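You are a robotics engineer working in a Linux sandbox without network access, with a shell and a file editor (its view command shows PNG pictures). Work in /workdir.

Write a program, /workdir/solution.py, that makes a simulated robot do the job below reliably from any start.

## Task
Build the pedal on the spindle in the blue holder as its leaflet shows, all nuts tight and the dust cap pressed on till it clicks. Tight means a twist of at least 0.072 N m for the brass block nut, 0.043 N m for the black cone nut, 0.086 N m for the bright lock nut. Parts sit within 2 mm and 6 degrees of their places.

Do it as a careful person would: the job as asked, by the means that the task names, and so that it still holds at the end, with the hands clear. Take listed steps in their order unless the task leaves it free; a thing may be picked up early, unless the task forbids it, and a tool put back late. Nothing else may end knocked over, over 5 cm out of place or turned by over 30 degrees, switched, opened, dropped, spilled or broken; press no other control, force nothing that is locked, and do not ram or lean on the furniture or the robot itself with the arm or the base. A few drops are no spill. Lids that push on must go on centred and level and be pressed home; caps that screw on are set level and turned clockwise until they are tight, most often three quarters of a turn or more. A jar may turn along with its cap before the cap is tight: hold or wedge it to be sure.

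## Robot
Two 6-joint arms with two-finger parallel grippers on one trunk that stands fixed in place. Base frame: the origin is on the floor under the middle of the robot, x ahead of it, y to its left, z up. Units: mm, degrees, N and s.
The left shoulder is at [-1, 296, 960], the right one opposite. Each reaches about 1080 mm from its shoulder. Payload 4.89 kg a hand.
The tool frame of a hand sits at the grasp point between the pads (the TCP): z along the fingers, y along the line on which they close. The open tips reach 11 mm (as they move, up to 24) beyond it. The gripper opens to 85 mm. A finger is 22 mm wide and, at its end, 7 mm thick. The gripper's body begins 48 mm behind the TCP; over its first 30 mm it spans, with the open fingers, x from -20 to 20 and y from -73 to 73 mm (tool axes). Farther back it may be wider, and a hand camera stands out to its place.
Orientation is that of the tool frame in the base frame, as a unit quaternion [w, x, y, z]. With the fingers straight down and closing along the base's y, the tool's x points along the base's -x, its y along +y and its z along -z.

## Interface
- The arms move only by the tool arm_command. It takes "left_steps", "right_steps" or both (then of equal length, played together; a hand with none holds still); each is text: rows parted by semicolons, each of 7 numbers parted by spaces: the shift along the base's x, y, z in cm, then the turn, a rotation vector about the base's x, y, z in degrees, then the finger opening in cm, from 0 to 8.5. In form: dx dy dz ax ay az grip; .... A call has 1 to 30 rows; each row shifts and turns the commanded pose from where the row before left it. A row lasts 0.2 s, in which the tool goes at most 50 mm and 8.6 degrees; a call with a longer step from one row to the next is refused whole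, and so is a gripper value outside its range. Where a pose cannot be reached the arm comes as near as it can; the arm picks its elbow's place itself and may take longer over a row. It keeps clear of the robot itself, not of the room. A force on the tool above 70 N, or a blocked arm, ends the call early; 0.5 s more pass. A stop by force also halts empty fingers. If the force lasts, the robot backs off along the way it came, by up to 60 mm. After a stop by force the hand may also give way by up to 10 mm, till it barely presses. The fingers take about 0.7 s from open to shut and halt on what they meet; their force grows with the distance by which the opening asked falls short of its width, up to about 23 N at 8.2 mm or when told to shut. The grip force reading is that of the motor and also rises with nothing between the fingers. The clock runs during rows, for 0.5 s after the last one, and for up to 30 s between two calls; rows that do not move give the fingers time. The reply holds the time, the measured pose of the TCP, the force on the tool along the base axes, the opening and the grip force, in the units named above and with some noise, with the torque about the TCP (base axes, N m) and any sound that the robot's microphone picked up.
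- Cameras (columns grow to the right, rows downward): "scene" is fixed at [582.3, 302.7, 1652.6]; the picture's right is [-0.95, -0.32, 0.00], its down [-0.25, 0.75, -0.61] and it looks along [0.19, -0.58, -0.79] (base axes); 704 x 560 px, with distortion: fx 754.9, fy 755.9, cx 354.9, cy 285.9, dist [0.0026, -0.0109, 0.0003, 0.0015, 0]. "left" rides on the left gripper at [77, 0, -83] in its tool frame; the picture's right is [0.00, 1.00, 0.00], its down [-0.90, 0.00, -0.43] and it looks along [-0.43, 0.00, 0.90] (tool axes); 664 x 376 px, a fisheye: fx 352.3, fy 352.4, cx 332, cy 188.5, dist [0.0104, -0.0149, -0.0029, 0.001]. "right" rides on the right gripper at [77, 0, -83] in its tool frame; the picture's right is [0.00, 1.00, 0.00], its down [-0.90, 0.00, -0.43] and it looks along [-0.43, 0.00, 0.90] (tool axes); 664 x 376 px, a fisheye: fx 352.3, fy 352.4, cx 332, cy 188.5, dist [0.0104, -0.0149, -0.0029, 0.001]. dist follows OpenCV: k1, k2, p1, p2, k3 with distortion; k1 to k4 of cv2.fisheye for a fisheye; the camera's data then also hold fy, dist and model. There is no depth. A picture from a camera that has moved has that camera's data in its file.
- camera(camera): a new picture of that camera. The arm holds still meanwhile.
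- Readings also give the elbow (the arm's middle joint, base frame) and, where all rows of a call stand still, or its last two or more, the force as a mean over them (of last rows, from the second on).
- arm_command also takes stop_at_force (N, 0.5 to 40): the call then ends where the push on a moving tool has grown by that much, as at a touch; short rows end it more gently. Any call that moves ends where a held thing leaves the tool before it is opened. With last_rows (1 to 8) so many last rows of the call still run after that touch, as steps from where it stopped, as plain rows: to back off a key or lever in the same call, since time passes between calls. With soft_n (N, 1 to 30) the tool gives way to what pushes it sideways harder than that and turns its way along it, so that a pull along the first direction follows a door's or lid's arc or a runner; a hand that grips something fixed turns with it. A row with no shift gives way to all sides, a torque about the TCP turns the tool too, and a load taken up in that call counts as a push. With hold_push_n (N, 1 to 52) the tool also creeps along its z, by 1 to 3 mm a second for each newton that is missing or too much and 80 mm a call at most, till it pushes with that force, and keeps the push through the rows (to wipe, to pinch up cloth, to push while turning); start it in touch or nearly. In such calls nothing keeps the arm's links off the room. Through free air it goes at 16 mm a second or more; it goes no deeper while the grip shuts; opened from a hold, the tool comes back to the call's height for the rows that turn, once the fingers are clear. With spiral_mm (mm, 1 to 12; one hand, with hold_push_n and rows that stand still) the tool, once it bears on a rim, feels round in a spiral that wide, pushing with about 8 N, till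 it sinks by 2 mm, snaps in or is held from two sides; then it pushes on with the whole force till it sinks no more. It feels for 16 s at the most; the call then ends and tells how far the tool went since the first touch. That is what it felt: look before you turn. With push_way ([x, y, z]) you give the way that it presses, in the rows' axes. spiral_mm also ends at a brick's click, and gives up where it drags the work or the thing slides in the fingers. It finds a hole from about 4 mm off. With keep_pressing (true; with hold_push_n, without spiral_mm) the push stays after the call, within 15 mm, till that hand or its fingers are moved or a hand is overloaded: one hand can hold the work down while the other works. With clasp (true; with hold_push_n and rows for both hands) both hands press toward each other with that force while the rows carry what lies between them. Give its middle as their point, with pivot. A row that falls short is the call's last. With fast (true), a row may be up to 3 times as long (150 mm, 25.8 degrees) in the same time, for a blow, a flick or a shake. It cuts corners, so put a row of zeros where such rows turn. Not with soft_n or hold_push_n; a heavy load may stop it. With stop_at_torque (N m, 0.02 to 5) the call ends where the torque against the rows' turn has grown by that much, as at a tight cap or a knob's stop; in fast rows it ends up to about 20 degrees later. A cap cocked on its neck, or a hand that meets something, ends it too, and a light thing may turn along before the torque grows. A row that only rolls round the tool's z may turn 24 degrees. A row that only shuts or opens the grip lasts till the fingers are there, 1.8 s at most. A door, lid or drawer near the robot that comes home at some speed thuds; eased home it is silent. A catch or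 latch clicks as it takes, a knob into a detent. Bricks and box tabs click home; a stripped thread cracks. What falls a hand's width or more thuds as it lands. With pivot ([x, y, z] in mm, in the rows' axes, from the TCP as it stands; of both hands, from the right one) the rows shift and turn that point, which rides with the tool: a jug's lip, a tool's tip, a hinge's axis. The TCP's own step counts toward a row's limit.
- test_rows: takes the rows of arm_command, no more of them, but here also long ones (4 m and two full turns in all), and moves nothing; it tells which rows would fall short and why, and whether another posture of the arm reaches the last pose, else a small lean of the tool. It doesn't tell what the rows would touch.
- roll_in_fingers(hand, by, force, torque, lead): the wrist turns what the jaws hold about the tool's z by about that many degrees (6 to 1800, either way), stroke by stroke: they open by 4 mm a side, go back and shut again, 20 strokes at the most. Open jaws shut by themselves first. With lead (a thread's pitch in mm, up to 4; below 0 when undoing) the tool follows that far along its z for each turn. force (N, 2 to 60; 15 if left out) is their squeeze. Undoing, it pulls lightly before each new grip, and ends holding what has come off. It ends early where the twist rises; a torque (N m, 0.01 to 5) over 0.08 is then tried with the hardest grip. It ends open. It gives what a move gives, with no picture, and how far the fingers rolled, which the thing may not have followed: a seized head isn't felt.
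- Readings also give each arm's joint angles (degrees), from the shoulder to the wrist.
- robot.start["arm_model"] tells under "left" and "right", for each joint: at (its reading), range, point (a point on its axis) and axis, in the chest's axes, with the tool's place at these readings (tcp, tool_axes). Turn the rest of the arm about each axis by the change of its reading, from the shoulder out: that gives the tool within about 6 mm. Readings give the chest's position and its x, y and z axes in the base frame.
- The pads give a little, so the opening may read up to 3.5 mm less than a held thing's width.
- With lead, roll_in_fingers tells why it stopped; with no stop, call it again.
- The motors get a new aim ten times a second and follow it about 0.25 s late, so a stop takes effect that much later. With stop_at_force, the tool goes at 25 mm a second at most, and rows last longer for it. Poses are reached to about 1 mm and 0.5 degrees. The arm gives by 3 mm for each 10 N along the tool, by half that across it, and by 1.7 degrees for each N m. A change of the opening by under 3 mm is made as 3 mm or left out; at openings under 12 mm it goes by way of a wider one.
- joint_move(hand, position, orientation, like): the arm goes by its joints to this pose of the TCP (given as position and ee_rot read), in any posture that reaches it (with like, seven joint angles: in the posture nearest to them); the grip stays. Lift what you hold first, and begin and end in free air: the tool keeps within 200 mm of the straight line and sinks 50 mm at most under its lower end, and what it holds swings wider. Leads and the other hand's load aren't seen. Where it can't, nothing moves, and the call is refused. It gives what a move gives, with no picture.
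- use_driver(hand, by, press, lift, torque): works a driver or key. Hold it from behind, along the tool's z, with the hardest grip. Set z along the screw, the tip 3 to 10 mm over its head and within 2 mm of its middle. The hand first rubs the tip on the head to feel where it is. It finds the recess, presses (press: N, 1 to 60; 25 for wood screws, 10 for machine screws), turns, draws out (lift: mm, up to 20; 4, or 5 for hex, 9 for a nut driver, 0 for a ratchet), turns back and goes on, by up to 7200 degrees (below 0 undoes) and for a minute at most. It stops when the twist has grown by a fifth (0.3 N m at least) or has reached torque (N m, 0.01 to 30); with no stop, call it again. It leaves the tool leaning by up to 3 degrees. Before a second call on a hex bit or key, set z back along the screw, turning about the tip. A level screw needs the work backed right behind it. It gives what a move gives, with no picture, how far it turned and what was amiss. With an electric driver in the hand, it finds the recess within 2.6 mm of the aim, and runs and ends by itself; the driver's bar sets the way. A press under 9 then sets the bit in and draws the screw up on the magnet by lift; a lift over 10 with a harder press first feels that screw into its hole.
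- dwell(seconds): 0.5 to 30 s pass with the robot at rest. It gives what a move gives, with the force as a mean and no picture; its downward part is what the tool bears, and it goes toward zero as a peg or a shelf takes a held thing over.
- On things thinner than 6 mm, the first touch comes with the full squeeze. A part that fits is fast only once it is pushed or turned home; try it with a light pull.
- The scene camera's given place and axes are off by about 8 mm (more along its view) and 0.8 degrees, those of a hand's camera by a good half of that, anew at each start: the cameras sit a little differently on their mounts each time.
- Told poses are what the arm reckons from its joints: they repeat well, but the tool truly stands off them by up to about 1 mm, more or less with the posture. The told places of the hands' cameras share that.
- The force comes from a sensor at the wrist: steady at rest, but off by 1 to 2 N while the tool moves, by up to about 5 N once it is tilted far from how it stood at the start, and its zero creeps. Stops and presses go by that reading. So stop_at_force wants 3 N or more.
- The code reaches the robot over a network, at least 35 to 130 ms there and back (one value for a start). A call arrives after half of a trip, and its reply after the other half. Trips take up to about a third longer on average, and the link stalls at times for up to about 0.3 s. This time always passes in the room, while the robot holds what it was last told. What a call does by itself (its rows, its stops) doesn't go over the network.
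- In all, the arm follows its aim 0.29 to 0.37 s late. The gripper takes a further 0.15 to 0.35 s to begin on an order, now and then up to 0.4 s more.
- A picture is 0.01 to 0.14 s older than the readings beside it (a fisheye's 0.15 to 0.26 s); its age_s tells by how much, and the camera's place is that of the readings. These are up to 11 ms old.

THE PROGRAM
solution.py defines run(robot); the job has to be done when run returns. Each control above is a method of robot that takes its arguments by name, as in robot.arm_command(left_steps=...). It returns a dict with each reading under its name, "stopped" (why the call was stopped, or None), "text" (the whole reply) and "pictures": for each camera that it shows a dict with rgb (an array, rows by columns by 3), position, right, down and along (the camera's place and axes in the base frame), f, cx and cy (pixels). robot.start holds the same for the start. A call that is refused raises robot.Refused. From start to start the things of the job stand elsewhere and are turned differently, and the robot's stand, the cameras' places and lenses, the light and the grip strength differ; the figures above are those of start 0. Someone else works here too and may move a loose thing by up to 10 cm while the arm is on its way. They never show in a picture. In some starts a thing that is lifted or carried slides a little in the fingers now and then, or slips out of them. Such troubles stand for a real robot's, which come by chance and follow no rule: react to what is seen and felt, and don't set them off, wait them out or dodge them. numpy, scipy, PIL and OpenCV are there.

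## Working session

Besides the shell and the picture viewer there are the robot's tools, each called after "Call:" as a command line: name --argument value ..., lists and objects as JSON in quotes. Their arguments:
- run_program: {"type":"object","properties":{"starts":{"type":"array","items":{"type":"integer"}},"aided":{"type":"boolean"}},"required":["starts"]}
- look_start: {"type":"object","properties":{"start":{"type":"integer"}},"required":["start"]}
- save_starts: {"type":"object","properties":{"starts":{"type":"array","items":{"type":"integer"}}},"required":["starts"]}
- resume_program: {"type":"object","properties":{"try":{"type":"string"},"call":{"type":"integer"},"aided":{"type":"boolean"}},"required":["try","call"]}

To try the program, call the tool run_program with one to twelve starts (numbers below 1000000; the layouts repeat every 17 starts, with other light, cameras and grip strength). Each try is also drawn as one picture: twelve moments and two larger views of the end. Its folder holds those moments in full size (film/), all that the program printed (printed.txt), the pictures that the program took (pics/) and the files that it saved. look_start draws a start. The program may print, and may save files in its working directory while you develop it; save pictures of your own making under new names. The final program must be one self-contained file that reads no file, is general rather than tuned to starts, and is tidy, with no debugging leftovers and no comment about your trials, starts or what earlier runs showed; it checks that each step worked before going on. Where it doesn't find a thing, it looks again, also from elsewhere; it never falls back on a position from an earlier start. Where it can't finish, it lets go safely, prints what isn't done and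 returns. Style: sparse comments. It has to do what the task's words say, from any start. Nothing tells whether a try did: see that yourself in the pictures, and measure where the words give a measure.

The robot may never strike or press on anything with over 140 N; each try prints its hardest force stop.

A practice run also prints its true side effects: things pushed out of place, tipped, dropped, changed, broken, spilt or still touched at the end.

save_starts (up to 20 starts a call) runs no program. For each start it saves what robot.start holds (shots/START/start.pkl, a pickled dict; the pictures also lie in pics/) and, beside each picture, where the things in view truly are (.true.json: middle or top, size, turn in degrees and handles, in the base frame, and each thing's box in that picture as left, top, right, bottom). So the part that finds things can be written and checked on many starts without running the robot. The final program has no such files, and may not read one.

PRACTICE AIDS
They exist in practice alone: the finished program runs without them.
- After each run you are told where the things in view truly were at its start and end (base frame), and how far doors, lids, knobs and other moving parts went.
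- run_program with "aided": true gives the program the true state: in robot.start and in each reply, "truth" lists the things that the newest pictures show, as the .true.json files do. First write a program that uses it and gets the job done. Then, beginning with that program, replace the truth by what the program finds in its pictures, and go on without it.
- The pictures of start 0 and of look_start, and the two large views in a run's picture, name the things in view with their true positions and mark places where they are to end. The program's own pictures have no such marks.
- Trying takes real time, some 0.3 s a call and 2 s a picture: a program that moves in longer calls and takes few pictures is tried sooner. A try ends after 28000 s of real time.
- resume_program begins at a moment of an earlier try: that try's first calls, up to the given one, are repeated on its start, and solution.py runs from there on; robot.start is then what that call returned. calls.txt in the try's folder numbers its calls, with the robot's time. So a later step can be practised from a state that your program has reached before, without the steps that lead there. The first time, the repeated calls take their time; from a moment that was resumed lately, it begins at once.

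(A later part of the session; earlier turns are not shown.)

```bash
cd /workdir/dev; cat p3_shapes.py p4_kit.py p5_scene.py
```

```text
# ---------------------------------------------------------------- shapes

def polygon_distance(q, corners):
    """Signed distance of points (..., 2) from a polygon, negative inside."""
    x, y = q[..., 0], q[..., 1]
    nearest, inside = np.full(x.shape, 1e12), np.zeros(x.shape, bool)
    for (ax, ay), (bx, by) in zip(corners, np.roll(corners, -1, 0)):
        ex, ey, dx, dy = bx - ax, by - ay, x - ax, y - ay
        t = np.clip((dx * ex + dy * ey) / (ex * ex + ey * ey), 0, 1)
        nearest = np.minimum(nearest, (dx - t * ex) ** 2 + (dy - t * ey) ** 2)
        if ey:
            inside ^= ((ay > y) != (by > y)) & (dx < dy * ex / ey)
    return np.where(inside, -1, 1) * np.sqrt(nearest)


def extruded(flat, height):
    return np.minimum(np.maximum(flat, height), 0) + np.hypot(np.maximum(flat, 0), np.maximum(height, 0))


def segment(a, b, spacing):
    """Points along a straight edge, each with its direction."""
    a, b = np.asarray(a, float), np.asarray(b, float)
    count = max(1, int(round(norm(b - a) / spacing)))
    s = (np.arange(count)[:, None] + 0.5) / count
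    return np.hstack([a + s * (b - a), np.tile(unit(b - a), (count, 1))])


def circle(radius, z, spacing, at=(0, 0)):
    count = max(12, int(2 * np.pi * radius / spacing))
    t = np.arange(count) * 2 * np.pi / count
    return np.column_stack([at[0] + radius * np.cos(t), at[1] + radius * np.sin(t), z + 0 * t, -np.sin(t), np.cos(t), 0 * t])


class Lathe:
    """A solid turned about an upright axis, from its closed (radius, height) profile."""

    def __init__(self, profile, at=(0, 0)):
        self.profile, self.at = np.array(profile, float), np.array(at, float)
        self.section = self.profile - (self.profile[:, :1] == 0) * [20, 0]
        radius, heights = self.profile[:, 0].max(), self.profile[:, 1]
        self.bounds = np.array([[*(self.at - radius), heights.min()], [*(self.at + radius), heights.max()]])

    def distance(self, P):
        return polygon_distance(np.stack([norm(P[..., :2] - self.at), P[..., 2]], -1), self.section)

    def edges(self, eye, spacing):
        out = [circle(r, z, spacing, self.at) for r, z in self.profile if r > 0]
        offset = eye[:2] - self.at
        for (r0, z0), (r1, z1) in zip(self.profile, np.roll(self.profile, -1, 0)):
            if r0 > 0 and z1 - z0 > 1.2:
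                grazing = (r0 + (r1 - r0) * (eye[2] - z0) / (z1 - z0)) / (norm(offset) + 1e-6)
                if abs(grazing) < 0.9:
                    for t in np.radians(bearing(offset)) + np.array([-1, 1]) * np.arccos(grazing):
                        way = np.array([np.cos(t), np.sin(t)])
                        out.append(segment([*(self.at + r0 * way), z0], [*(self.at + r1 * way), z1], spacing))
        return np.vstack(out)


class Prism:
    """An upright solid from its outline, with round holes (x, y, radius)."""

    def __init__(self, outline, z0, z1, holes=()):
        self.outline, self.z0, self.z1, self.holes = np.array(outline, float), z0, z1, holes
        self.bounds = np.array([[*self.outline.min(0), z0], [*self.outline.max(0), z1]])
        self.known = {}

    def distance(self, P):
        flat = polygon_distance(P, self.outline)
        for x, y, radius in self.holes:
            flat = np.maximum(flat, radius - np.hypot(P[..., 0] - x, P[..., 1] - y))
        return extruded(flat, np.maximum(self.z0 - P[..., 2], P[..., 2] - self.z1))

    def edges(self, eye, spacing):
        if spacing not in self.known:
            after, before = np.roll(self.outline, -1, 0), np.roll(self.outline, 1, 0)
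            out = []
            for z in (self.z0, self.z1):
                out += [segment([*a, z], [*b, z], spacing) for a, b in zip(self.outline, after)]
                out += [circle(radius, z, spacing, (x, y)) for x, y, radius in self.holes]
            sharp = angle_between(after - self.outline, self.outline - before) > 40
            out += [segment([*a, self.z0], [*a, self.z1], spacing) for a in self.outline[sharp]]
            self.known[spacing] = np.vstack(out)
        return self.known[spacing]


class Loft:
    """A convex solid through level outlines (corners, height) with equally many corners."""

    def __init__(self, *levels):
        self.rings = np.array([np.column_stack([corners, np.full(len(corners), z)]) for corners, z in levels])
        corners = self.rings.reshape(-1, 3)
        self.planes = np.unique(ConvexHull(corners).equations.round(4), axis=0)
        self.bounds = np.array([corners.min(0), corners.max(0)])
        self.known = {}

    def distance(self, P):
        return (P @ self.planes[:, :3].T + self.planes[:, 3]).max(-1)

    def edges(self, eye, spacing):
        if spacing not in self.known:
            ends = [(self.rings, np.roll(self.rings, -1, 1)), (self.rings[:-1], self.rings[1:])]
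            self.known[spacing] = np.vstack([segment(a, b, spacing) for first, second in ends
                                             for a, b in zip(first.reshape(-1, 3), second.reshape(-1, 3))])
        return self.known[spacing]


class Shape:
    def __init__(self, *solids):
        self.solids = solids
        self.bounds = np.array([np.min([s.bounds[0] for s in solids], 0), np.max([s.bounds[1] for s in solids], 0)])
        self.size = self.bounds[1] - self.bounds[0]
        self.middle = self.bounds.mean(0)

    def __add__(self, other):
        return Shape(*self.solids, *other.solids)

    def distance(self, P, limit=30.0):
        """Signed distance of points from the shape, cut off at limit."""
        out = np.full(P.shape[:-1], limit)
        for solid in self.solids:
            near = ((P > solid.bounds[0] - limit) & (P < solid.bounds[1] + limit)).all(-1)
            if near.any():
                out[near] = np.minimum(out[near], solid.distance(P[near]))
        return out

    def hides(self, P, eye):
        steps = np.r_[0.4, 0.9, 1.5, 2.2, 3, 4, 5.2, 6.5, np.arange(8, min(norm(self.size) + 10, 150), 2.5)]
        return (self.distance(P[:, None] + steps[:, None] * unit(eye - P)[:, None], 0.0) < -0.12).any(1)

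    def edges(self, eye, spacing):
        """The edge points seen from eye, and their directions."""
        found = np.vstack([s.edges(eye, spacing) for s in self.solids])
        found = found[~self.hides(found[:, :3], eye)]
        return found[:, :3], found[:, 3:]

    def skin(self):
        """Points on the surface, a few millimetres apart."""
        found = []
        for solid in self.solids:
            size = solid.bounds[1] - solid.bounds[0]
            step = np.clip(np.sort(size)[1] / 20, 2, 4)
            P = grid(*[np.linspace(a, b, int(np.ceil((b - a) / step)) + 1) for a, b in solid.bounds.T]).reshape(-1, 3)
            P = P[abs(solid.distance(P)) < step / 2]
            slope = np.stack([solid.distance(P + 0.05 * a) - solid.distance(P - 0.05 * a) for a in np.eye(3)], -1)
            found.append(P - unit(slope) * solid.distance(P)[:, None])
        return np.vstack(found)


def rod(radius, z0, z1, at=(0, 0)):
    return Lathe([(0, z0), (radius, z0), (radius, z1), (0, z1)], at)


def tube(inner, outer, z0, z1, at=(0, 0)):
    return Lathe([(inner, z0), (outer, z0), (outer, z1), (inner, z1)], at)


def box(x, y, z0, z1, at=(0, 0)):
    return Prism(np.array([(-1, -1), (1, -1), (1, 1), (-1, 1)]) * [x / 2, y / 2] + at, z0, z1)


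def chamfered(x, y, cut):
    quarter = np.array([(x / 2, y / 2 - cut), (x / 2 - cut, y / 2)])
    return np.vstack([quarter, quarter[::-1] * [-1, 1], -quarter, quarter[::-1] * [1, -1]])


def arc(radius, first, last, count, at=(0, 0)):
    t = np.radians(np.linspace(first, last, count))
    return at + radius * np.column_stack([np.cos(t), np.sin(t)])


def hexagon(flats):
    return arc(flats / np.sqrt(3), 0, 300, 6)


# ---------------------------------------------------------------- fitting shapes to pictures

def edge_profiles(view, uv, normal, offsets):
    """How much of an edge lies across each point's normal, at each offset."""
    places = uv[:, None] + offsets[:, None] * normal[:, None]
    gx, gy = sample(view.gx, places), sample(view.gy, places)
    nx, ny = normal[:, 0, None, None], normal[:, 1, None, None]
    across, along = norm(gx * nx + gy * ny), norm(gx * ny - gy * nx)
    strength = np.maximum(across - 0.8 * along - 0.012, 0)
    peak = across / (ndimage.maximum_filter1d(across, 5, axis=1) + 1e-6)
    return strength / (strength + 0.04) * peak ** 6


def projected(view, P, D):
    """Pixel places of edge points, their normals, and how a shift of a point moves it along its normal."""
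    uv = view.px(P)
    slope = np.stack([view.px(P + 0.1 * axis) - uv for axis in np.eye(3)], -1) * 10
    along = np.einsum('nij,nj->ni', slope, D)
    normal = unit(along)[:, ::-1] * [1, -1]
    return uv, normal, np.einsum('ni,nij->nj', normal, slope)


def evidence(shape, T, views, reach, spacing, others=(), masked=True):
    """Edge profiles of a placed shape in all views, with their response to its shift (mm) and turn (degrees)."""
    offsets = np.arange(-reach, reach + 0.25, 0.5)
    profiles, responses = [np.zeros((0, len(offsets)))], [np.zeros((0, 6))]
    for view in views:
        P, D = shape.edges(place(inv(T), view.eye), spacing)
        P, D = place(T, P), D @ T[:3, :3].T
        uv, normal, shift = projected(view, P, D)
        keep = sample(view.free if masked else np.ones_like(view.free), uv) > 0.9
        for other, at in others:
            keep[keep] = ~other.hides(place(inv(at), P[keep]), place(inv(at), view.eye))
        if keep.any():
            profiles.append(edge_profiles(view, uv[keep], normal[keep], offsets))
            responses.append(np.hstack([shift, np.cross(P - place(T, shape.middle), shift) * np.pi / 180])[keep])
    return np.vstack(profiles), np.vstack(responses)


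def climb(profiles, J, starts, widths, prior=1.0):
    """Mean-shift ascent from each start, over ever finer blurs; returns the ends and their scores."""
    x, rows, middle = np.array(starts, float), np.arange(len(profiles)), (profiles.shape[1] - 1) / 2

    def at(table):
        index = np.clip(middle + 2 * x @ J.T, 0, 2 * middle - 1e-6)
        low = index.astype(int)
        return table[rows, low] + (index - low) * (table[rows, low + 1] - table[rows, low])

    for width in widths:
        density = ndimage.gaussian_filter1d(profiles, 2 * width, axis=1, mode='constant') * width
        slope = ndimage.gaussian_filter1d(profiles, 2 * width, axis=1, mode='constant', order=1) * 2 * width ** 3
        for _ in range(6):
            H = np.einsum('kn,ni,nj->kij', at(density), J, J, optimize=True) + prior * width ** 2 * np.eye(J.shape[1])
            x += 1.4 * np.linalg.solve(H, (at(slope) @ J - prior * width ** 2 * x)[..., None])[..., 0]
    return x, at(ndimage.maximum_filter1d(profiles, 3, axis=1)).mean(1)


def freedom(shifts=(), turns=()):
    """The ways a fit may move, as columns: shift vectors (mm) and turn vectors (degrees) of a likely size."""
    return np.array([[*s, 0, 0, 0] for s in shifts] + [[0, 0, 0, *t] for t in turns], float).T


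def upright_freedom(xy, z=0.0, yaw=0.0, lean=0.0):
    return freedom([xy * X, xy * Y] + [z * Z] * bool(z), [yaw * Z] * bool(yaw) + [lean * X, lean * Y] * bool(lean))


def fit(shape, T, views, ways, spacing=2.0, rounds=2, tries=24, **options):
    """The pose near T whose edges match the pictures best, and a score from 0 to 1."""
    rng, score = np.random.default_rng(0), 0.0
    for number in range(rounds + 1):
        last = number == rounds
        scale = 0.5 ** number
        distance = min(norm(v.eye - T[:3, 3]) for v in views)
        spread = max(norm(ways[:3].T).max(), norm(ways[3:].T).max() * norm(shape.size) / 115) * scale * 350 / distance
        profiles, J = evidence(shape, T, views, 4 if last else int(np.clip(2.5 * spread + 3, 5, 30)), spacing, **options)
        if len(profiles) < 12:
            return T, 0.0
        starts = rng.normal(size=(1 if last else tries, ways.shape[1])) * scale
        starts[0] = 0
        widths = [0.9, 0.6] if last else [w for w in (4, 2.5) if w < spread / 1.5] + [1.5, 0.9]
        ends, scores = climb(profiles, J @ ways, starts, widths)
        best = np.argmax(scores - 0.002 * np.sum(ends ** 2, 1))
        move, score = ways @ ends[best], scores[best]
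        T = pose(place(T, shape.middle) + move[:3], turn(move[3:]) @ T[:3, :3]) @ pose(-shape.middle)
    return T, score


# ---------------------------------------------------------------- the kit (each part's z runs up its bore from its underside)

BOLT = 26.0
_half = np.vstack([arc(10, -90, 90, 9, (BOLT, 0)), arc(14, 45.6, 134.4, 7)])
PLATE_OUTLINE = np.vstack([_half, -_half])
SEAL = Shape(tube(7.5, 11, 0, 4))
CAGE = Shape(tube(4.8, 8.4, 0, 3.6))
CUP_PROFILE = np.array([(8.6, 0), (11, 0), (11, 1.8), (9.4, 1.8), (9.4, 6.1), (5.9, 6.1), (5.9, 11), (4.8, 11), (4.8, 4.6), (8.6, 4.6)])
LOWER_CUP = Shape(Lathe(CUP_PROFILE))
UPPER_CUP = Shape(Lathe(CUP_PROFILE[::-1] * [1, -1] + [0, 11]))
WASHER = Shape(tube(3.9, 8, 0, 2))
BRASS_NUT = Shape(Prism(hexagon(11), 0, 8, [(0, 0, 2.8)]))
CONE_NUT = Shape(Prism(hexagon(13), 0, 9, [(0, 0, 3.8)]))
LOCK_NUT = Shape(Prism(hexagon(12), 0, 6, [(0, 0, 3.7)]))
BARREL = Shape(tube(6.5, 8, 0, 80))
CAP = Shape(Lathe([(11.6, 0), (12.9, 0), (12.9, 17.5), (11.4, 22.7), (0, 24.3), (0, 23), (10.5, 21.5), (11.6, 17.5)]))
PLATE = Shape(Prism(PLATE_OUTLINE, 0, 2.6, [(0, 0, 9.9), (BOLT, 0, 3), (-BOLT, 0, 3)]))
FRAME = Shape(Prism(PLATE_OUTLINE, 2.4, 5, [(0, 0, 9.9)]),
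              *[solid for x in (-BOLT, BOLT)
                for solid in (rod(4, 0, 2.4, (x, 0)), box(5.6, 5.6, 5, 80, (x, 0)), rod(2.5, 80, 99.5, (x, 0)))])
BOLT_TIPS = {side: Shape(rod(1.65, 99.4, 99.5, (side * BOLT, 0))) for side in (-1, 1)}
BOLT_TIPS[0] = BOLT_TIPS[-1] + BOLT_TIPS[1]
BLOCK = Shape(Loft((chamfered(16.8, 18, 2), 0), (chamfered(21, 24.4, 2.8), 6.8),
                   (chamfered(21, 24.4, 2.8), 74.8), (chamfered(16.8, 18, 2), 81.6)))

ROUND = (SEAL, CAGE, LOWER_CUP, UPPER_CUP, WASHER, BARREL, CAP)
NUTS = (BRASS_NUT, CONE_NUT, LOCK_NUT)
TALL = (FRAME, BARREL, BLOCK, CAP)
REVERSIBLE = (SEAL, CAGE, WASHER, BARREL, BLOCK, PLATE) + NUTS

SHOULDER, SPINDLE_TOP = 118.6, 146.0
SPINDLE = Shape(Lathe([(0, 25), (11.4, 25), (11.4, 29.4), (6.9, 29.4), (6.9, 33.2), (4.2, 33.2), (4.2, SHOULDER),
                       (3.5, SHOULDER), (3.5, SPINDLE_TOP - 1), (2.6, SPINDLE_TOP), (0, SPINDLE_TOP)]))
SPINDLE_TIP = Shape(rod(2.6, SPINDLE_TOP - 0.1, SPINDLE_TOP))
HOLDER_BLOCK = Shape(box(94.6, 58.4, 0, 25))
HOLDER = SPINDLE + HOLDER_BLOCK + Shape(*[box(17.8, 34.4, 0, 5, (x, 0)) for x in (-56.2, 56.2)],
                                        *[rod(4.5, 5, 7, (x, 0)) for x in (-57, 57)],
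                                        *[rod(2.1, 25, 37, (x, y)) for x in (-28, 28) for y in (-13.2, 13.2)])
BOARD = Shape(box(260, 180, 0, 9))

# Each board's stands, and the parts on them: name, shape and place on the board.
SMALL_BOARD_PARTS = [('dust seal', SEAL, pose([-95, -64, 17])), ('ball cage', CAGE, pose([-95, 1, 17])),
                     ('ball cage', CAGE, pose([30, 65, 17])), ('lower cup', LOWER_CUP, pose([-32, -64, 17])),
                     ('upper cup', UPPER_CUP, pose([-32, 1, 13])), ('washer', WASHER, pose([30, -65, 17])),
                     ('cone nut', CONE_NUT, pose([30, 0, 17], rz(90))), ('lock nut', LOCK_NUT, pose([95, -55, 17], rz(90)))]
SMALL_BOARD_STANDS = Shape(*[rod(radius, 9, T[2, 3], T[:2, 3])
                             for (_, _, T), radius in zip(SMALL_BOARD_PARTS, (9.5, 7, 7, 10, 5.5, 5.5, 5.5, 5.5))])
LARGE_BOARD_PARTS = [('barrel', BARREL, pose([-44, -61.3, 12])), ('end plate', PLATE, pose([27, 34.7, 18], rz(90))),
                     ('brass nut', BRASS_NUT, pose([-99, 65.7, 17], rz(90))), ('brass nut', BRASS_NUT, pose([-99, 5.7, 17], rz(90)))]
LARGE_BOARD_STANDS = Shape(*[rod(10, 9, 12, (x, -61.3)) for x in (-44, 21, 100)], *[rod(2.6, 12, 28, (x, -61.3)) for x in (21, 100)],
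                           *[box(32, 6, 9, 18, (x, y)) for x in (27, 98) for y in (18.3, 51.8)],
                           *[rod(5, 9, 17, (-99, y)) for y in (5.7, 65.7)])
BOARDS = [(SMALL_BOARD_STANDS, SMALL_BOARD_PARTS), (LARGE_BOARD_STANDS, LARGE_BOARD_PARTS)]
LEAFLET_LEAN = 30.0


# ---------------------------------------------------------------- finding the bench

def level_grid(T, xs, ys, z=0.0):
    return place(T, grid(xs, ys, [z])[:, :, 0])


def find_table_height(views):
    heights = np.arange(600, 900, 6.0)
    spread = []
    for z in heights:
        stack = seen(views, level_grid(pose(), np.arange(450, 900, 8), np.arange(-550, 0, 8), z))[..., 0]
        stack = stack[:, np.isfinite(stack).all(0)]
        stack -= stack.mean(1, keepdims=True)
        spread.append(np.minimum(stack.std(0), 0.15).mean() if stack.shape[1] > 300 else 1)
    return heights[np.argmin(spread)] - 4


def colour_cast(views, table):
    """What to take off the colours so that the table's wood has its usual ones."""
    colour = mosaic(views, level_grid(pose(), np.arange(450, 900, 8), np.arange(-550, 0, 8), table))
    return np.float32([0, np.nanpercentile(colour[..., 1], 60) - 0.33, np.nanpercentile(colour[..., 2], 25) - 0.012])


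def find_holder(views, table):
    """Rough places of blue things on the table that have the holder's size, the likeliest first."""
    step = 3.0
    P = level_grid(pose(), np.arange(300, 1150, step), np.arange(-800, 400, step), table + 20)
    warmth = np.nan_to_num(mosaic(views, P)[..., 1], nan=0.1)
    labels, count = ndimage.label(ndimage.binary_opening(ndimage.binary_closing(warmth < -0.08, iterations=2), iterations=2))
    found = []
    for label in range(1, count + 1):
        blob = labels == label
        if 2500 < blob.sum() * step ** 2 < 13000:
            around = ndimage.binary_dilation(blob, iterations=8) & ~ndimage.binary_dilation(blob, iterations=3)
            centre, (a, b), angle = cv2.minAreaRect(P[blob][:, :2].astype(np.float32))
            misfit = abs(max(a, b) - 125) + 2 * abs(min(a, b) - 62) + 100 * np.mean(warmth[around] < 0.15)
            found.append((misfit, pose([*centre, table], rz(90 + wrap(angle - 90 * (a > b), 180)))))
    return [T for misfit, T in sorted(found, key=lambda item: item[0]) if misfit < 100]


def nearest_views(views, point, count):
    showing = [v for v in views if sample(v.free, v.px(point)) > 0.9]
    return sorted(showing, key=lambda v: norm(v.eye - point))[:count]


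def find_boards(views, site):
    """The two boards next to the holder: (stands, parts, pose) of each."""
    step = 3.0
    axis = np.arange(-480, 481, step)
    colour = np.nan_to_num(mosaic(views, level_grid(site, axis, axis, 9)))
    table = np.median(colour[abs(axis + 270) < 60][:, abs(axis) < 200].reshape(-1, 3), 0)
    pale = np.clip((colour[..., 2] - table[2] - 0.012) / 0.025, 0, 1) * (colour[..., 1] > 0.08)
    peaks, middle = [], (len(axis) - 1) / 2
    for yaw in range(-90, 90, 3):
        turned = cv2.warpAffine(pale, cv2.getRotationMatrix2D((middle, middle), -yaw, 1), pale.shape)
        inner, outer = cv2.blur(turned, (59, 85)), cv2.blur(turned, (67, 93))
        match = inner - (outer * 67 * 93 - inner * 59 * 85) / (67 * 93 - 59 * 85)
        for i, j in np.argwhere((match == ndimage.maximum_filter(match, 41)) & (match > 0.3)):
            peaks.append((match[i, j], site @ pose(R=rz(yaw)) @ pose([axis[i], axis[j], 0])))
    places = []
    for _, T in sorted(peaks, key=lambda peak: -peak[0]):
        if norm(T[:3, 3] - site[:3, 3]) < 380 and all(norm(T[:3, 3] - other[:3, 3]) > 170 for other in places):
            places.append(T)
    options = [T @ pose(R=rz(yaw)) for T in places[:3] for yaw in (0, 180)]
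    found = []
    for stands, parts in BOARDS:
        spots = np.array([place(at, shape.middle) for _, shape, at in parts])
        ring = np.column_stack([arc(24, 0, 315, 8), np.zeros(8)])
        patch = np.column_stack([arc(4, 0, 300, 6), np.zeros(6)])
        marks = [np.nan_to_num(abs(mosaic(views, place(T, spots[:, None] + patch))[..., :2]
                                   - np.median(mosaic(views, place(T, spots[:, None] + ring)), 1)[:, None, :2])).sum(-1).mean(1)
                 for T in options]
        quality = [np.minimum(mark, 0.3).mean() for mark in marks]
        if not options or max(quality) < 0.15:
            return None
        T = options[int(np.argmax(quality))]
        T, score = fit(BOARD, T, nearest_views(views, T[:3, 3], 8), upright_freedom(4, 1, 2), spacing=8)
        found.append((stands, parts, shifted(T, Z * (site[2, 3] - T[2, 3]))))
    return found


def find_wall(views, site, side):
    """How far from the holder the table ends at a green wall on that side (1 left, -1 right), if it does."""
    out = np.arange(100, 600, 2.0)
    colour = np.nan_to_num(mosaic(views, level_grid(site, np.arange(-150, 150, 10), side * out)))
    wood = np.median(colour[..., 1], 0) > 0.15
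    green = ndimage.binary_opening(~wood & (np.median(colour[..., 2], 0) > 0.05), iterations=10)
    return out[wood & (out < out[green].min())].max() if green.any() and wood.any() else None


def find_leaflets(views, site):
    """Points on the leaflets that lean behind the holder."""
    ahead, across = np.arange(100, 330, 2.0), np.arange(-400, 600, 5.0)
    colour = np.nan_to_num(mosaic(views, level_grid(site, ahead, across)))
    white = (abs(colour[..., 1] - 0.03) < 0.1) & (colour[..., 0] > np.median(colour[:20, :, 0]) - 0.05) & (colour[..., 2] < 0.04)
    white = ndimage.binary_opening(white, np.ones((3, 9)))
    foot = ndimage.grey_opening(np.where(white.any(0), ahead[white.argmax(0)], 999), 13)
    feet = np.column_stack([foot, across, 0 * foot])[foot < foot.min() + 45]
    slope = np.arange(0, 330, 5.0)[:, None] * (turn(Y * LEAFLET_LEAN) @ Z)
    return place(site, feet[:, None] + slope).reshape(-1, 3) if white.any() else np.zeros((0, 3))
```

```bash
cd /workdir/dev; cat p6_loose.py p7_world.py
```

```text
# ---------------------------------------------------------------- finding loose parts

def grey_cue(view):
    brightness, warmth, _ = view.colour.transpose(2, 0, 1)
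    return np.clip((0.26 - warmth) / 0.08, 0, 1) * (warmth > -0.1) * np.clip((5.3 - brightness) / 0.4, 0, 1)


def thin_cue(view):
    soft = cv2.GaussianBlur(view.rgb, (0, 0), 0.8)
    d = np.log(soft + 8.0) - np.log(cv2.medianBlur(soft, 27) + 8.0)
    return cv2.GaussianBlur(np.clip((abs(d.mean(-1)) + 2 * abs(d[..., 0] - d[..., 2]) - 0.08) / 0.15, 0, 1), (0, 0), 1.5)


class Volume:
    """For each small cell of a box on the table, how much more the views show a cue there than around it."""
    STEP = 3.0

    def __init__(self, views, cue, surround, low, high):
        self.low = np.asarray(low, float)
        self.P = grid(*[np.arange(a, b, self.STEP) for a, b in zip(low, high)]).astype(np.float32)
        total = sum(sample(np.dstack([cue(v) * v.free, v.free]).astype(np.float32), v.px(self.P)) for v in views)
        share = total[..., 0] / (total[..., 1] + 0.5)
        inner = np.maximum(share - 0.8 * ndimage.gaussian_filter(share, surround / self.STEP), 0)[1:-1, 1:-1, 1:-1]
        self.value = np.pad(inner, 1)

    def index(self, P):
        index = np.rint((P - self.low) / self.STEP).astype(np.int32)
        return tuple(np.clip(index[..., k], 0, n - 1) for k, n in enumerate(self.value.shape))

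    def erase(self, points, cells=1):
        mask = np.zeros(self.value.shape, bool)
        mask[self.index(points)] = True
        self.value[ndimage.binary_dilation(mask, iterations=cells)] = 0

    def seeds(self, count):
        soft = ndimage.gaussian_filter(self.value, 0.8)
        ridge = sum(soft == ndimage.maximum_filter1d(soft, 5, axis) for axis in range(3)) >= 2
        return self.P[ridge][np.argsort(-soft[ridge])[:count]]

    def match(self, poses, inside, outside=None):
        """How well the cue fills the inside points and not the outside ones, for things that rest on the bench."""
        at = lambda points: points @ poses[..., :3, :3].swapaxes(-1, -2) + poses[..., None, :3, 3]
        score = np.sqrt(self.value[self.index(at(inside))]).mean(-1)
        if outside is None:
            return score
        lowest = at(inside)[..., 2].min(-1) - self.low[2]
        return score - 0.7 * self.value[self.index(at(outside))].mean(-1) - 0.02 * np.maximum(abs(lowest - 9) - 8, 0)

    def rods(self, length, count):
        """Poses whose z runs along the best straight stretches."""
        k = np.arange(600) + 0.5
        ways = np.column_stack([np.sqrt(1 - (k / 600) ** 2)[:, None] * np.column_stack([np.cos(2.4 * k), np.sin(2.4 * k)]), k / 600])
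        seeds, steps = self.seeds(3000), np.linspace(-0.5, 0.5, 9)[:, None, None] * length
        scores = np.array([np.sqrt(self.value[self.index(seeds + steps * way)]).mean(0) for way in ways])
        best = [pose(seeds[i], swing(Z, ways[scores[:, i].argmax()])) for i in np.argsort(-scores.max(0))[:count * 8]]
        return np.array(distinct(best, 0 * Z, 11, count))

    def settle(self, poses, inside, outside, count):
        """Improves poses by a random local search; returns the best distinct ones."""
        rng, middle = np.random.default_rng(0), inside.mean(0)
        for size in (5, 4, 3, 2, 1.5, 1):
            moves = np.tile(np.eye(4), (120, 1, 1))
            moves[1:, :3, :3] = turn(rng.normal(size=(119, 3)) * size * 0.8)
            moves[1:, :3, 3] = rng.normal(size=(119, 3)) * size * [0.5, 0.5, 1.6] + middle - moves[1:, :3, :3] @ middle
            tries = poses[:, None] @ moves
            scores = self.match(tries, inside, outside)
            poses = tries[np.arange(len(poses)), scores.argmax(1)]
        return distinct(poses[np.argsort(-scores.max(1))], middle, 24, count)


def distinct(poses, middle, gap, count):
    found, places = [], np.zeros((0, 3))
    for T in poses:
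        if len(found) < count and (norm(places - place(T, middle)) > gap).all():
            found.append(T)
            places = np.vstack([places, place(T, middle)])
    return found


def rings(radius, heights, count=6):
    return np.array([[*xy, z] for z in heights for xy in arc(radius, 0, 360 - 360 / count, count)])


def end_for_end(shape):
    return pose(2 * shape.middle * Z, turn(180 * X))


def block_guesses(volume, count):
    inside, outside = rings(7, np.linspace(4, 78, 7), 4), np.vstack([rings(20, (15, 41, 67)), rings(5, (-8, 90), 4)])
    return [[T @ pose(R=rz(roll)) for roll in (0, 30, 60, 90, 120, 150)]
            for T in volume.settle(volume.rods(70, 100) @ pose(-41 * Z), inside, outside, count)]


def cap_guesses(volume, count):
    inside, outside = rings(7, (-7, 0, 7), 4), np.vstack([rings(21, (0, 8)), rings(7, (22, 30), 3)])
    starts = np.array([pose(p) for p in volume.seeds(2000)])
    found = distinct(starts[np.argsort(-volume.match(starts, inside, outside))][:300], 0 * Z, 20, count)
    leans = [np.eye(3), turn(180 * X)] + [rz(yaw) @ turn(90 * X) for yaw in range(0, 360, 30)]
    return [[T @ pose(R=R) @ pose(-CAP.middle) for R in leans] for T in found]


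def frame_guesses(volume, count):
    bolts = grid([-BOLT, BOLT], [0], np.linspace(8, 96, 12)).reshape(2, -1, 3)
    inside = np.vstack([*bolts, grid([-32, -16, 16, 32], [-6, 6], [2]).reshape(-1, 3)])
    outside = grid([-BOLT, BOLT], [0], [-14, 112]).reshape(-1, 3)
    rolls = np.array([pose(R=rz(roll)) @ flip @ pose([BOLT, 0, -z]) for roll in range(0, 360, 5)
                      for flip in (np.eye(4), pose(R=turn(180 * X))) for z in (38, 52, 66)])
    tries = volume.rods(75, 150)[:, None] @ rolls
    scores = np.minimum(*[volume.match(tries, bolt) for bolt in bolts]) + volume.match(tries, inside, outside)
    order = np.argsort(-scores.max(1))[:50]
    found = volume.settle(tries[order, scores.argmax(1)[order]], inside, outside, count)
    return [[T @ way @ pose(z * Z) for way in (np.eye(4), end_for_end(FRAME)) for z in (-6, 0, 6)] for T in found]


def resting(shape, R):
    """The pose with rotation R in which a part stands on level ground, its middle over the origin."""
    return pose([*-(R @ shape.middle)[:2], -(shape.skin @ R.T)[:, 2].min()], R)


def resting_turns(shape):
    """The ways in which a dropped part may come to lie."""
    flat = [rz(yaw) for yaw in (range(0, 180, 10) if shape is PLATE else (0, 20, 40) if shape in NUTS else (0,))]
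    if shape in (LOWER_CUP, UPPER_CUP):
        lean = 72 if shape is UPPER_CUP else 108
        return flat + [turn(180 * X)] + [rz(yaw) @ turn(lean * X) for yaw in range(0, 360, 30)]
    if shape is BARREL or shape in NUTS:
        return flat + [rz(yaw) @ turn(90 * X) for yaw in range(0, 180, 10 if shape is BARREL else 30)]
    return flat


def dropped_guesses(shape, views, world, count):
    """Poses of a small part at the spots where the bench shows something that isn't known to be there."""
    step = 2.0
    P = level_grid(world.site, np.arange(-440, 260, step), np.arange(-360, 400, step))
    P[..., 2] = world.support(P) + min(shape.size[2] * 0.7, 8)
    total = sum(sample(np.dstack([thin_cue(v) * v.free, v.free]).astype(np.float32), v.px(P.astype(np.float32))) for v in views)
    cue = (total[..., 0] / (total[..., 1] + 0.5)).astype(np.float32)
    known = world.points()
    known = known[(known[:, 2] > world.support(known) + 1) & (known[:, 2] < world.support(known) + 45)]
    cue[cKDTree(known[:, :2]).query(P[..., :2], distance_upper_bound=5)[0] < 5] = 0
    if len(world.leaflets):
        behind = place(inv(world.site), world.leaflets)
        cue[np.isfinite(cKDTree(behind[:, :2]).query(place(inv(world.site), P)[..., :2], distance_upper_bound=12)[0])] = 0
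    rests = [pose(R=world.site[:3, :3]) @ resting(shape, R) for R in resting_turns(shape)]
    matches = []
    for rest in rests:
        inside = np.zeros((61, 61), np.uint8)
        outline = (place(rest, shape.skin) @ world.site[:3, :3])[:, 1::-1] / step + 30
        cv2.fillConvexPoly(inside, cv2.convexHull(np.round(outline).astype(np.int32)), 1)
        around = ndimage.binary_dilation(inside, iterations=6) & ~ndimage.binary_dilation(inside, iterations=2)
        matches.append(cv2.filter2D(cue, -1, (inside / inside.sum() - around / around.sum()).astype(np.float32)))
    matches = np.array(matches)
    best = matches.max(0)
    peaks = np.argwhere((best == ndimage.maximum_filter(best, 11)) & (best > 0.1))
    guesses = []
    for i, j in sorted(peaks, key=lambda peak: -best[tuple(peak)])[:count]:
        likely = np.argsort(-matches[:, i, j])[:3 if shape in (PLATE, BARREL) else None]
        guesses.append([shifted(rests[k], [*P[i, j, :2], world.support(P[i, j])]) for k in likely])
    return guesses


def any_freedom(shape, T, shift, angle):
    spin = [T[:3, 2] * angle * 2] * (shape not in ROUND)
    return freedom(shift * np.eye(3), [T[:3, 0] * angle, T[:3, 1] * angle] + spin)


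def fineness(shape):
    return 2.2 if shape in TALL else 1.1


def best_fit(shape, guesses, views, shift, angle, others=()):
    views = nearest_views(views, place(guesses[0], shape.middle), 6)
    if not views:
        return guesses[0], 0.0
    fits = [fit(shape, T, views, any_freedom(shape, T, shift, angle), spacing=1.6 * fineness(shape), rounds=1, tries=12, others=others) for T in guesses]
    T = max(fits, key=lambda found: found[1])[0]
    return fit(shape, T, views, any_freedom(shape, T, shift / 2, angle / 2), spacing=1.15 * fineness(shape), rounds=1, others=others)


# ---------------------------------------------------------------- keeping clear of things

class Part:
    def __init__(self, name, shape, T):
        self.name, self.shape, self.T = name, shape, T
        self.fitted = self.doubtful = self.checked = False

    @property
    def middle(self):
        return place(self.T, self.shape.middle)


@functools.lru_cache(200)
def hand_boxes(opening):
    """Low and high corners, in the tool frame, of boxes that cover the gripper and its camera."""
    half, tip = opening / 2, pad_tip(opening)
    elbow, knuckle = np.array([55.2 + 7 * np.sqrt(opening / 85), -63.5 - 0.28 * opening]), np.array([half + 25.7, tip - 51])
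    finger = [(11, half, half + 7, tip - 38, tip), (8, half + 7, half + 12, tip - 45, tip - 6),
              (20.5, half - 1, half + 31, -60, tip - 39), (20.5, max(half - 10, 0), half + 31, -60, -38),
              (15, 30, elbow[0] + 9, -98, elbow[1])]
    finger += [(15, y - 9, y + 9, z - 9, z + 9) for y, z in np.linspace(elbow, knuckle, 5)]
    boxes = [((-x, min(s * y0, s * y1), z0), (x, max(s * y0, s * y1), z1)) for x, y0, y1, z0, z1 in finger for s in (-1, 1)]
    boxes += [((-21, -44, -80), (21, 44, -47)), ((-33, -44, -100), (33, 44, -79)), ((-41, -41, -150), (41, 41, -98)),
              ((-59, -20, -122), (-34, 20, -79)), ((65, -17, -112), (99, 17, -79)), ((37, -11, -128), (82, 11, -97))]
    return np.array(boxes, float)


def corners(boxes):
    return np.concatenate([np.stack([boxes[:, i, 0], boxes[:, j, 1], boxes[:, k, 2]], -1)
                           for i, j, k in itertools.product((0, 1), repeat=3)])


class World:
    """What stands where, and how clear of it the arm would be."""
    FAR = 15.0

    def __init__(self, kin):
        self.kin, self.holder, self.site, self.table = kin, None, None, None
        self.fixed, self.parts, self.boards, self.walls = [], [], [], []
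        self.leaflets = np.zeros((0, 3))

    def support(self, P):
        """The height of the table, board or holder under points."""
        height = np.full(np.shape(P)[:-1], self.table)
        for shape, T in [(BOARD, T) for T in self.boards] + [(HOLDER_BLOCK, self.holder)]:
            over = shape.distance(place(inv(T), P) * [1, 1, 0] + 4 * Z) < 0
            height = np.where(over, self.table + shape.size[2], height)
        return height

    def solids(self, skip=()):
        return self.fixed + [(p.shape, p.T) for p in self.parts if p not in skip and p.T is not None]

    def points(self, skip=()):
        P = np.vstack([place(T, shape.skin) for shape, T in self.solids(skip)] + [self.leaflets])
        return P[P[:, 2] > self.table + 1].astype(np.float32)

    def free_spots(self, part):
        """Places on the table in front of the holder, those with most room round them first."""
        spots = level_grid(self.site, np.arange(-320, -120, 45), np.arange(-90, 300, 45)).reshape(-1, 3)
        P = self.points([part])
        free = cKDTree(P[:, :2]).query(spots[:, :2])[0]
        tall = cKDTree(P[P[:, 2] > self.table + 27, :2]).query(spots[:, :2])[0]
        worth = np.minimum(free, 100) + np.minimum(tall, 170) - norm(spots - place(self.site, [-180, 60, 0])) / 5
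        return [spots[i] for i in np.argsort(-worth) if free[i] > 62 and spots[i, 0] > 385]

    def room(self, poses):
        """How far the arm's links stay from the walls, the table and the leaflets; negative out of reach."""
        elbow, wrist1, wrist2, centre, _ = self.kin.solve(poses)[2]
        links = np.stack([elbow, wrist1, wrist2, centre, (wrist2 + centre) / 2, centre + 60 * poses[..., :3, 2]], -2)
        gap = (links[..., 2] - self.table - 60).min(-1)
        for inward, offset in self.walls:
            gap = np.minimum(gap, (links @ inward - offset - 54).min(-1))
        if len(self.leaflets):
            gap = np.minimum(gap, self.leaflet_tree.query(links)[0].min(-1) - 60)
        return np.where(self.kin.reaches(poses), gap, -99)

    def height_of(self, T, opening):
        return place(T, corners(hand_boxes(opening)))[:, 2].min() - self.table

    def clearance(self, poses, opening, P, load=None, floor=-99.0):
        """The least gap between the hand, with its load (shape, place in the hand), and the points P, table or walls."""
        boxes, least = hand_boxes(opening).astype(np.float32), self.FAR
        outer, low, high = corners(boxes), boxes[:, 0].min(0) - self.FAR, boxes[:, 1].max(0) + self.FAR
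        for T in np.reshape(poses, (-1, 4, 4)):
            ends = place(T, outer)
            least = min([least, ends[:, 2].min() - self.table] + [(ends @ inward).min() - offset for inward, offset in self.walls])
            q = (P - T[:3, 3].astype(np.float32)) @ T[:3, :3].astype(np.float32)
            near = q[(q[:, 2] < high[2]) & (q[:, 2] > low[2])]
            near = near[((near[:, :2] > low[:2]) & (near[:, :2] < high[:2])).all(1), None]
            if len(near):
                outside = np.maximum(boxes[:, 0] - near, near - boxes[:, 1])
                least = min(least, (norm(np.maximum(outside, 0)) + np.minimum(outside.max(-1), 0)).min())
            if load is not None:
                least = min(least, load[0].distance(place(inv(load[1]), q), self.FAR).min(),
                            place(T @ load[1], load[0].skin)[:, 2].min() - self.table)
            if least < floor:
                break
        return least
```

```bash
cd /workdir/dev; cat p90_look.py
```

```text
# ---------------------------------------------------------------- moving and looking

OVERVIEWS = [[(450, -250, 0, 10), (600, -330, 0, 5), (620, -170, -40, 5)],
             [(400, -100, 0, 10), (520, -380, 20, 10), (680, -250, 0, 15)]]
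SURVEY = [(-290, 220, 0, -10), (-290, 60, 0, -10), (-290, -90, 0, -10), (-150, -90, 0, -10), (-150, 60, 0, -10),
          (-150, 220, 0, -10), (-30, 200, 0, 5), (-20, 60, 0, 0), (-20, -90, 0, 0), (70, -90, 0, 5), (70, 60, 0, 10),
          (70, 200, 0, 20), (20, 130, 90, 0), (-140, 130, 90, 0), (-140, 60, -90, 0), (40, 60, -90, 0),
          (20, -100, -90, 5), (-140, -100, -90, 5)]


class Worker:
    """The right arm with its camera, in the world that it has seen."""

    def __init__(self, robot):
        self.robot, self.arm = robot, Arm(robot, 'right')
        self.world = World(self.arm.kin)
        self.told_mount = self.mount = inv(self.arm.T) @ View(robot.start['pictures']['right'], 85).told
        self.cast = np.zeros(3, np.float32)
        self.held = self.hold = self.grasp = None

    def look(self):
        self.arm.rows(np.zeros(3))
        view = View(self.robot.camera(camera='right')['pictures']['right'], self.arm.width)
        view.colour -= self.cast
        return view.mount(self.told_mount, self.mount)

    def look_from(self, T):
        if self.arm.line(T):
            raise Failed('the arm was stopped while looking round')
        return self.look()

    def survey_views(self, variant=0):
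        """Pictures of the whole bench; each variant takes them from other places."""
        site, views = self.world.site, []
        self.arm.fingers(85)
        for ahead, left, yaw, pitch in SURVEY:
            T = site @ pose([ahead - 35 * variant, left + 25 * variant, 220], hand_rot(yaw + (-40, 0, 40)[(variant + 1) % 3], pitch))
            T[0, 3] = max(T[0, 3], 400)
            if self.world.table is None:
                views.append(self.look_from(T))
            elif self.route(T):
                self.travel(T)
                views.append(self.look())
        return views

    def survey(self):
        """Finds the holder, calibrates the camera and maps the bench."""
        world, views = self.world, []
        Arm(self.robot, 'left').line(pose([430, 330, 1150], DOWN))
        for places in OVERVIEWS:
            views += [self.look_from(pose([x, y, 1120], hand_rot(yaw, pitch))) for x, y, yaw, pitch in places]
            table = find_table_height(views)
            cast = colour_cast(views, table)
            self.cast = self.cast + cast
            for view in views:
                view.colour -= cast
            guesses = find_holder(views, table)
            if guesses:
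                break
        for guess in guesses:
            world.site = guess @ pose(R=rz(-90))
            near = self.survey_views() + [self.look_from(world.site @ pose([0, 0, 185], hand_rot(yaw))) for yaw in (-90, 0, 90)]
            views += near
            self.mount = calibrate(views, self.told_mount)
            for view in views:
                view.mount(self.told_mount, self.mount)
            holder, score = fit(HOLDER, guess, nearest_views(views, guess[:3, 3], 8), upright_freedom(8, 8, 4), 4, rounds=3)
            if score > 0.4:
                break
        else:
            raise Failed('the blue holder was not found')
        holder = self.feel_height(holder)
        for view in views:
            view.mount(self.told_mount, self.mount)
        world.holder, world.site, world.table = holder, holder @ pose(R=rz(-90)), holder[2, 3]
        world.fixed.append((HOLDER, holder))
        for side in (-1, 1):
            edge = find_wall(views, world.site, side)
            if edge is not None:
                inward = -side * world.site[:3, 1]
                world.walls.append((inward, inward @ world.site[:3, 3] - edge))
        world.leaflets = find_leaflets(views, world.site)
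        world.leaflet_tree = cKDTree(world.leaflets)
        boards = find_boards(views, world.site) or find_boards(views + self.survey_views(1), world.site)
        if not boards:
            raise Failed('the boards with the parts were not found')
        for stands, parts, T in boards:
            world.boards.append(T)
            world.fixed += [(BOARD, T), (stands, T)]
            world.parts += [Part(name, shape, T @ at) for name, shape, at in parts]
        world.parts += [Part('frame', FRAME, None), Part('tread block', BLOCK, None), Part('tread block', BLOCK, None),
                        Part('dust cap', CAP, None)]
        self.find_missing(near)
        if any(part.T is None for part in world.parts):
            self.find_missing(near + self.survey_views(1))

    def feel_height(self, holder):
        """Touches the spindle's tip, and corrects the heights of the holder and the camera by that."""
        arm = self.arm
        arm.fingers(0)
        tip = holder @ pose([0, 0, SPINDLE_TOP + pad_tip(0)], hand_rot(0))
        arm.line(shifted(tip, 8 * Z), step=8)
        touched = arm.line(shifted(tip, -5 * Z), step=0.8, stop_at_force=3)
        error = arm.p[2] - tip[2, 3]
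        print('  touch', bool(touched), round(holder[2, 3], 1), round(error, 1), arm.force)  #dbg
        arm.shift(40 * Z, step=14)
        if not touched or abs(error) > 3:
            return holder
        self.mount = pose(-error * Z) @ self.mount
        return shifted(holder, error * Z)

    def find_missing(self, views, least=0.41):
        """Searches the views for the frame, blocks or cap whose place isn't known."""
        world = self.world
        low, high = world.site[:3, 3] + [-390, -310, 0], world.site[:3, 3] + [260, 330, 106]
        behind = np.vstack([world.leaflets + d * world.site[:3, 0] for d in range(0, 120, 4)])
        for shape, cue, surround, guess in ((BLOCK, grey_cue, 21, block_guesses), (CAP, grey_cue, 21, cap_guesses),
                                            (FRAME, thin_cue, 9, frame_guesses)):
            missing = [part for part in world.parts if part.T is None and part.shape is shape and part is not self.held]
            if not missing:
                continue
            volume = Volume(views, cue, surround, low, high)
            volume.erase(behind[behind[:, 2] < high[2]], 2)
            for known, T in world.solids():
                if known in (BLOCK, CAP):
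                    volume.erase(place(T, known.skin), 3)
            volume.erase(world.points())
            fits = [best_fit(shape, guesses, views, 3, 4) for guesses in guess(volume, len(missing) + 3)]
            print('  missing', missing[0].name, [(place(T, shape.middle).round().tolist(), round(score, 2)) for T, score in fits])  #dbg
            found = distinct([T for T, score in sorted(fits, key=lambda f: -f[1]) if score > least], shape.middle, 15, len(missing))
            for part, T in zip(missing, found):
                part.T, part.doubtful = T @ end_for_end(shape) if shape is BLOCK and T[2, 2] < 0 else T, True

    def load(self):
        return None if self.held is None else (self.held.shape, self.hold)

    def route(self, goal):
        """A clear way to goal: straight if it is short or high, else up, across and down, or by way of the free front."""
        world, start, opening = self.world, self.arm.T, max(self.arm.grip, self.arm.width)
        P, load = world.points([self.held]), self.load()
        need = min(7.0, *[world.clearance(T, opening, P, load) - 0.7 for T in (start, goal)])
        if world.clearance(goal, opening, P, load) < 0.7 or world.room(goal) < 0:
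            return None
        lifted = lambda T, z: shifted(T, Z * max(z - T[2, 3], 0))
        routes = [[start, goal]] * int(norm((goal - start)[:2, 3]) < 130)
        for z in world.table + np.array([135, 175, 210, 250, 290]):
            routes.append([start, lifted(start, z), lifted(goal, z), goal])
        for z in world.table + np.array([130, 190, 240, 290]):
            for yaw in (0, 90, -90):
                front = world.site @ pose([-130, 60, max(z - world.table, 190)], hand_rot(yaw))
                for inward in (0, 50):
                    ends = [shifted(lifted(T, z), -inward * world.site[:3, 0]) for T in (start, goal)]
                    routes.append([start, ends[0], front, ends[1], goal])
        for stops in routes:
            fine = np.concatenate([world.kin.path(a, b, 8, 3) for a, b in zip(stops, stops[1:])])
            inner = np.minimum(norm(fine[:, :3, 3] - start[:3, 3]), norm(fine[:, :3, 3] - goal[:3, 3])) > 25
            if (world.room(fine).min() > min(0, world.room(start) - 1) and world.clearance(fine, opening, P, load, need) >= need
                    and world.clearance(fine[inner], opening, P, load, need) >= min(need + 3, 7)):
                return stops
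        return None

    def travel(self, goal):
        stops = self.route(goal)
        if stops is None:
            raise Failed('there is no clear way for the arm')
        legs = [self.world.kin.path(a, b, 25) for a, b in zip(stops, stops[1:])]
        legs = [np.concatenate([leg[1:], leg[-1:]]) for leg in legs if not np.allclose(leg[0], leg[-1], atol=0.02)]
        if legs and self.arm.follow(np.concatenate([self.arm.T[None]] + legs)[:-1]):
            raise Failed('the arm was stopped on its way')
        if norm(self.arm.p - goal[:3, 3]) > 5:
            raise Failed('the arm fell short of its goal')

    def viewpoints(self, point, first):
        """Clear tool poses from which the camera sees a point, with the way that each looks."""
        world = self.world
        P = world.points([self.held])
        P = P[norm(P - point) < 400]
        for steep, reach in ((55, 150), (40, 175), (70, 200), (40, 220), (55, 240), (25, 240)):
            for yaw in sorted(range(-180, 180, 30), key=lambda yaw: abs(wrap(yaw - first)) + abs(yaw) / 2):
                T = pose(R=hand_rot(yaw, 72 - steep))
                T[:3, 3] = point - reach * (rz(yaw) @ turn(Y * steep) @ X) - T[:3, :3] @ self.mount[:3, 3]
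                if world.room(T) > 5 and world.clearance(T, 60, P) >= 10:
                    yield yaw, T

    def views_of(self, point, count, first=None, part=None):
        """Pictures of a point from different sides, where no other thing than part hides it."""
        self.arm.fingers(60)
        views, taken = [], []
        others = [(shape, inv(T)) for shape, T in self.world.solids([part]) if part and not part.fitted and shape.size[2] > 30]
        for yaw, T in self.viewpoints(point, bearing(-self.arm.T[:3, 0]) if first is None else first):
            eye = place(T, self.mount[:3, 3])
            if (all(abs(wrap(yaw - other)) >= 60 for other in taken)
                    and not any(shape.hides(place(back, [point]), place(back, eye))[0] for shape, back in others) and self.route(T)):
                self.travel(T)
                views.append(self.look())
                taken.append(yaw)
                if len(views) == count:
                    break
        if not views:
            raise Failed('there is no place to look from')
        return views

    def inspect(self, part):
        """Measures a loose part's pose from close by; tells whether it is there."""
        world, shape = self.world, part.shape
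        others = [(s, T) for s, T in world.solids([part]) if s.size[2] > 30 and norm(T[:3, 3] - part.middle) < 150]
        views = self.views_of(part.middle, 2 if shape in (BLOCK, BARREL) or part.T[2, 2] > 0.99 else 3, part=part)
        starts = [part.T] + [part.T @ end_for_end(shape)] * (shape in (CAP, LOWER_CUP, UPPER_CUP))
        fits = [fit(shape, T, views, any_freedom(shape, T, 2.5, 3), fineness(shape), others=others) for T in starts]
        T, score = max(fits, key=lambda found: found[1])
        if shape in REVERSIBLE and T[2, 2] < 0:
            T = T @ end_for_end(shape)
        if shape in ROUND and abs(T[2, 2]) < 0.9:
            T = T @ pose(R=rz(bearing(T[2, :2])))
        if T[2, 2] > 0.97:
            bases = [world.support(T[:3, 3])] + [part.T[2, 3]] * int(part.T[2, 2] > 0.99999)
            base = min(bases, key=lambda z: abs(z - T[2, 3]))
            level = pose([*place(T, shape.middle)[:2], base], swing(T[:3, 2], Z) @ T[:3, :3])
            level, level_score = fit(shape, level, views, upright_freedom(1, 0, 2 * (shape not in ROUND)), fineness(shape), others=others)
            if level_score > score - 0.05:
                T, score = level, level_score
        print('  inspect', part.name, place(T, shape.middle), place(T, shape.middle) - part.middle, 'tilt', angle_between(T[:3, 2], Z).round(1), [round(f[1], 2) for f in fits], round(score, 2))  #dbg
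        for view in views: show('inspect', view, [(shape, T)])  #dbg
        if score > 0.36:
            part.T, part.doubtful = T, False
        return score > 0.36

    def locate(self, part):
        """Makes sure where a loose part is: from close by where it was last, else by searching the bench."""
        world = self.world
        if part.T is not None and self.inspect(part):
            return
        for variant in range(3):
            part.T = None
            views = self.survey_views(variant)
            for other in world.parts:
                if other.T is not None and not other.fitted and other.shape in (FRAME, BLOCK, CAP):
                    if best_fit(other.shape, [other.T], views, 1.5, 2)[1] < 0.36:
                        other.T = None
            self.find_missing(views, 0.41 - 0.03 * variant)
            if part.shape in (FRAME, BLOCK, CAP):
                guesses = [] if part.T is None else [part.T]
            else:
                fits = [best_fit(part.shape, poses, views, 2, 3) for poses in dropped_guesses(part.shape, views, world, 8)]
                print('  dropped', [(place(T, part.shape.middle).round().tolist(), round(score, 2)) for T, score in fits])  #dbg
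                guesses = [T for T, score in sorted(fits, key=lambda found: -found[1]) if score > 0.25][:4]
            for part.T in guesses:
                if self.inspect(part):
                    return
        part.T = None
        raise Hopeless('the %s was not found' % part.name)
```

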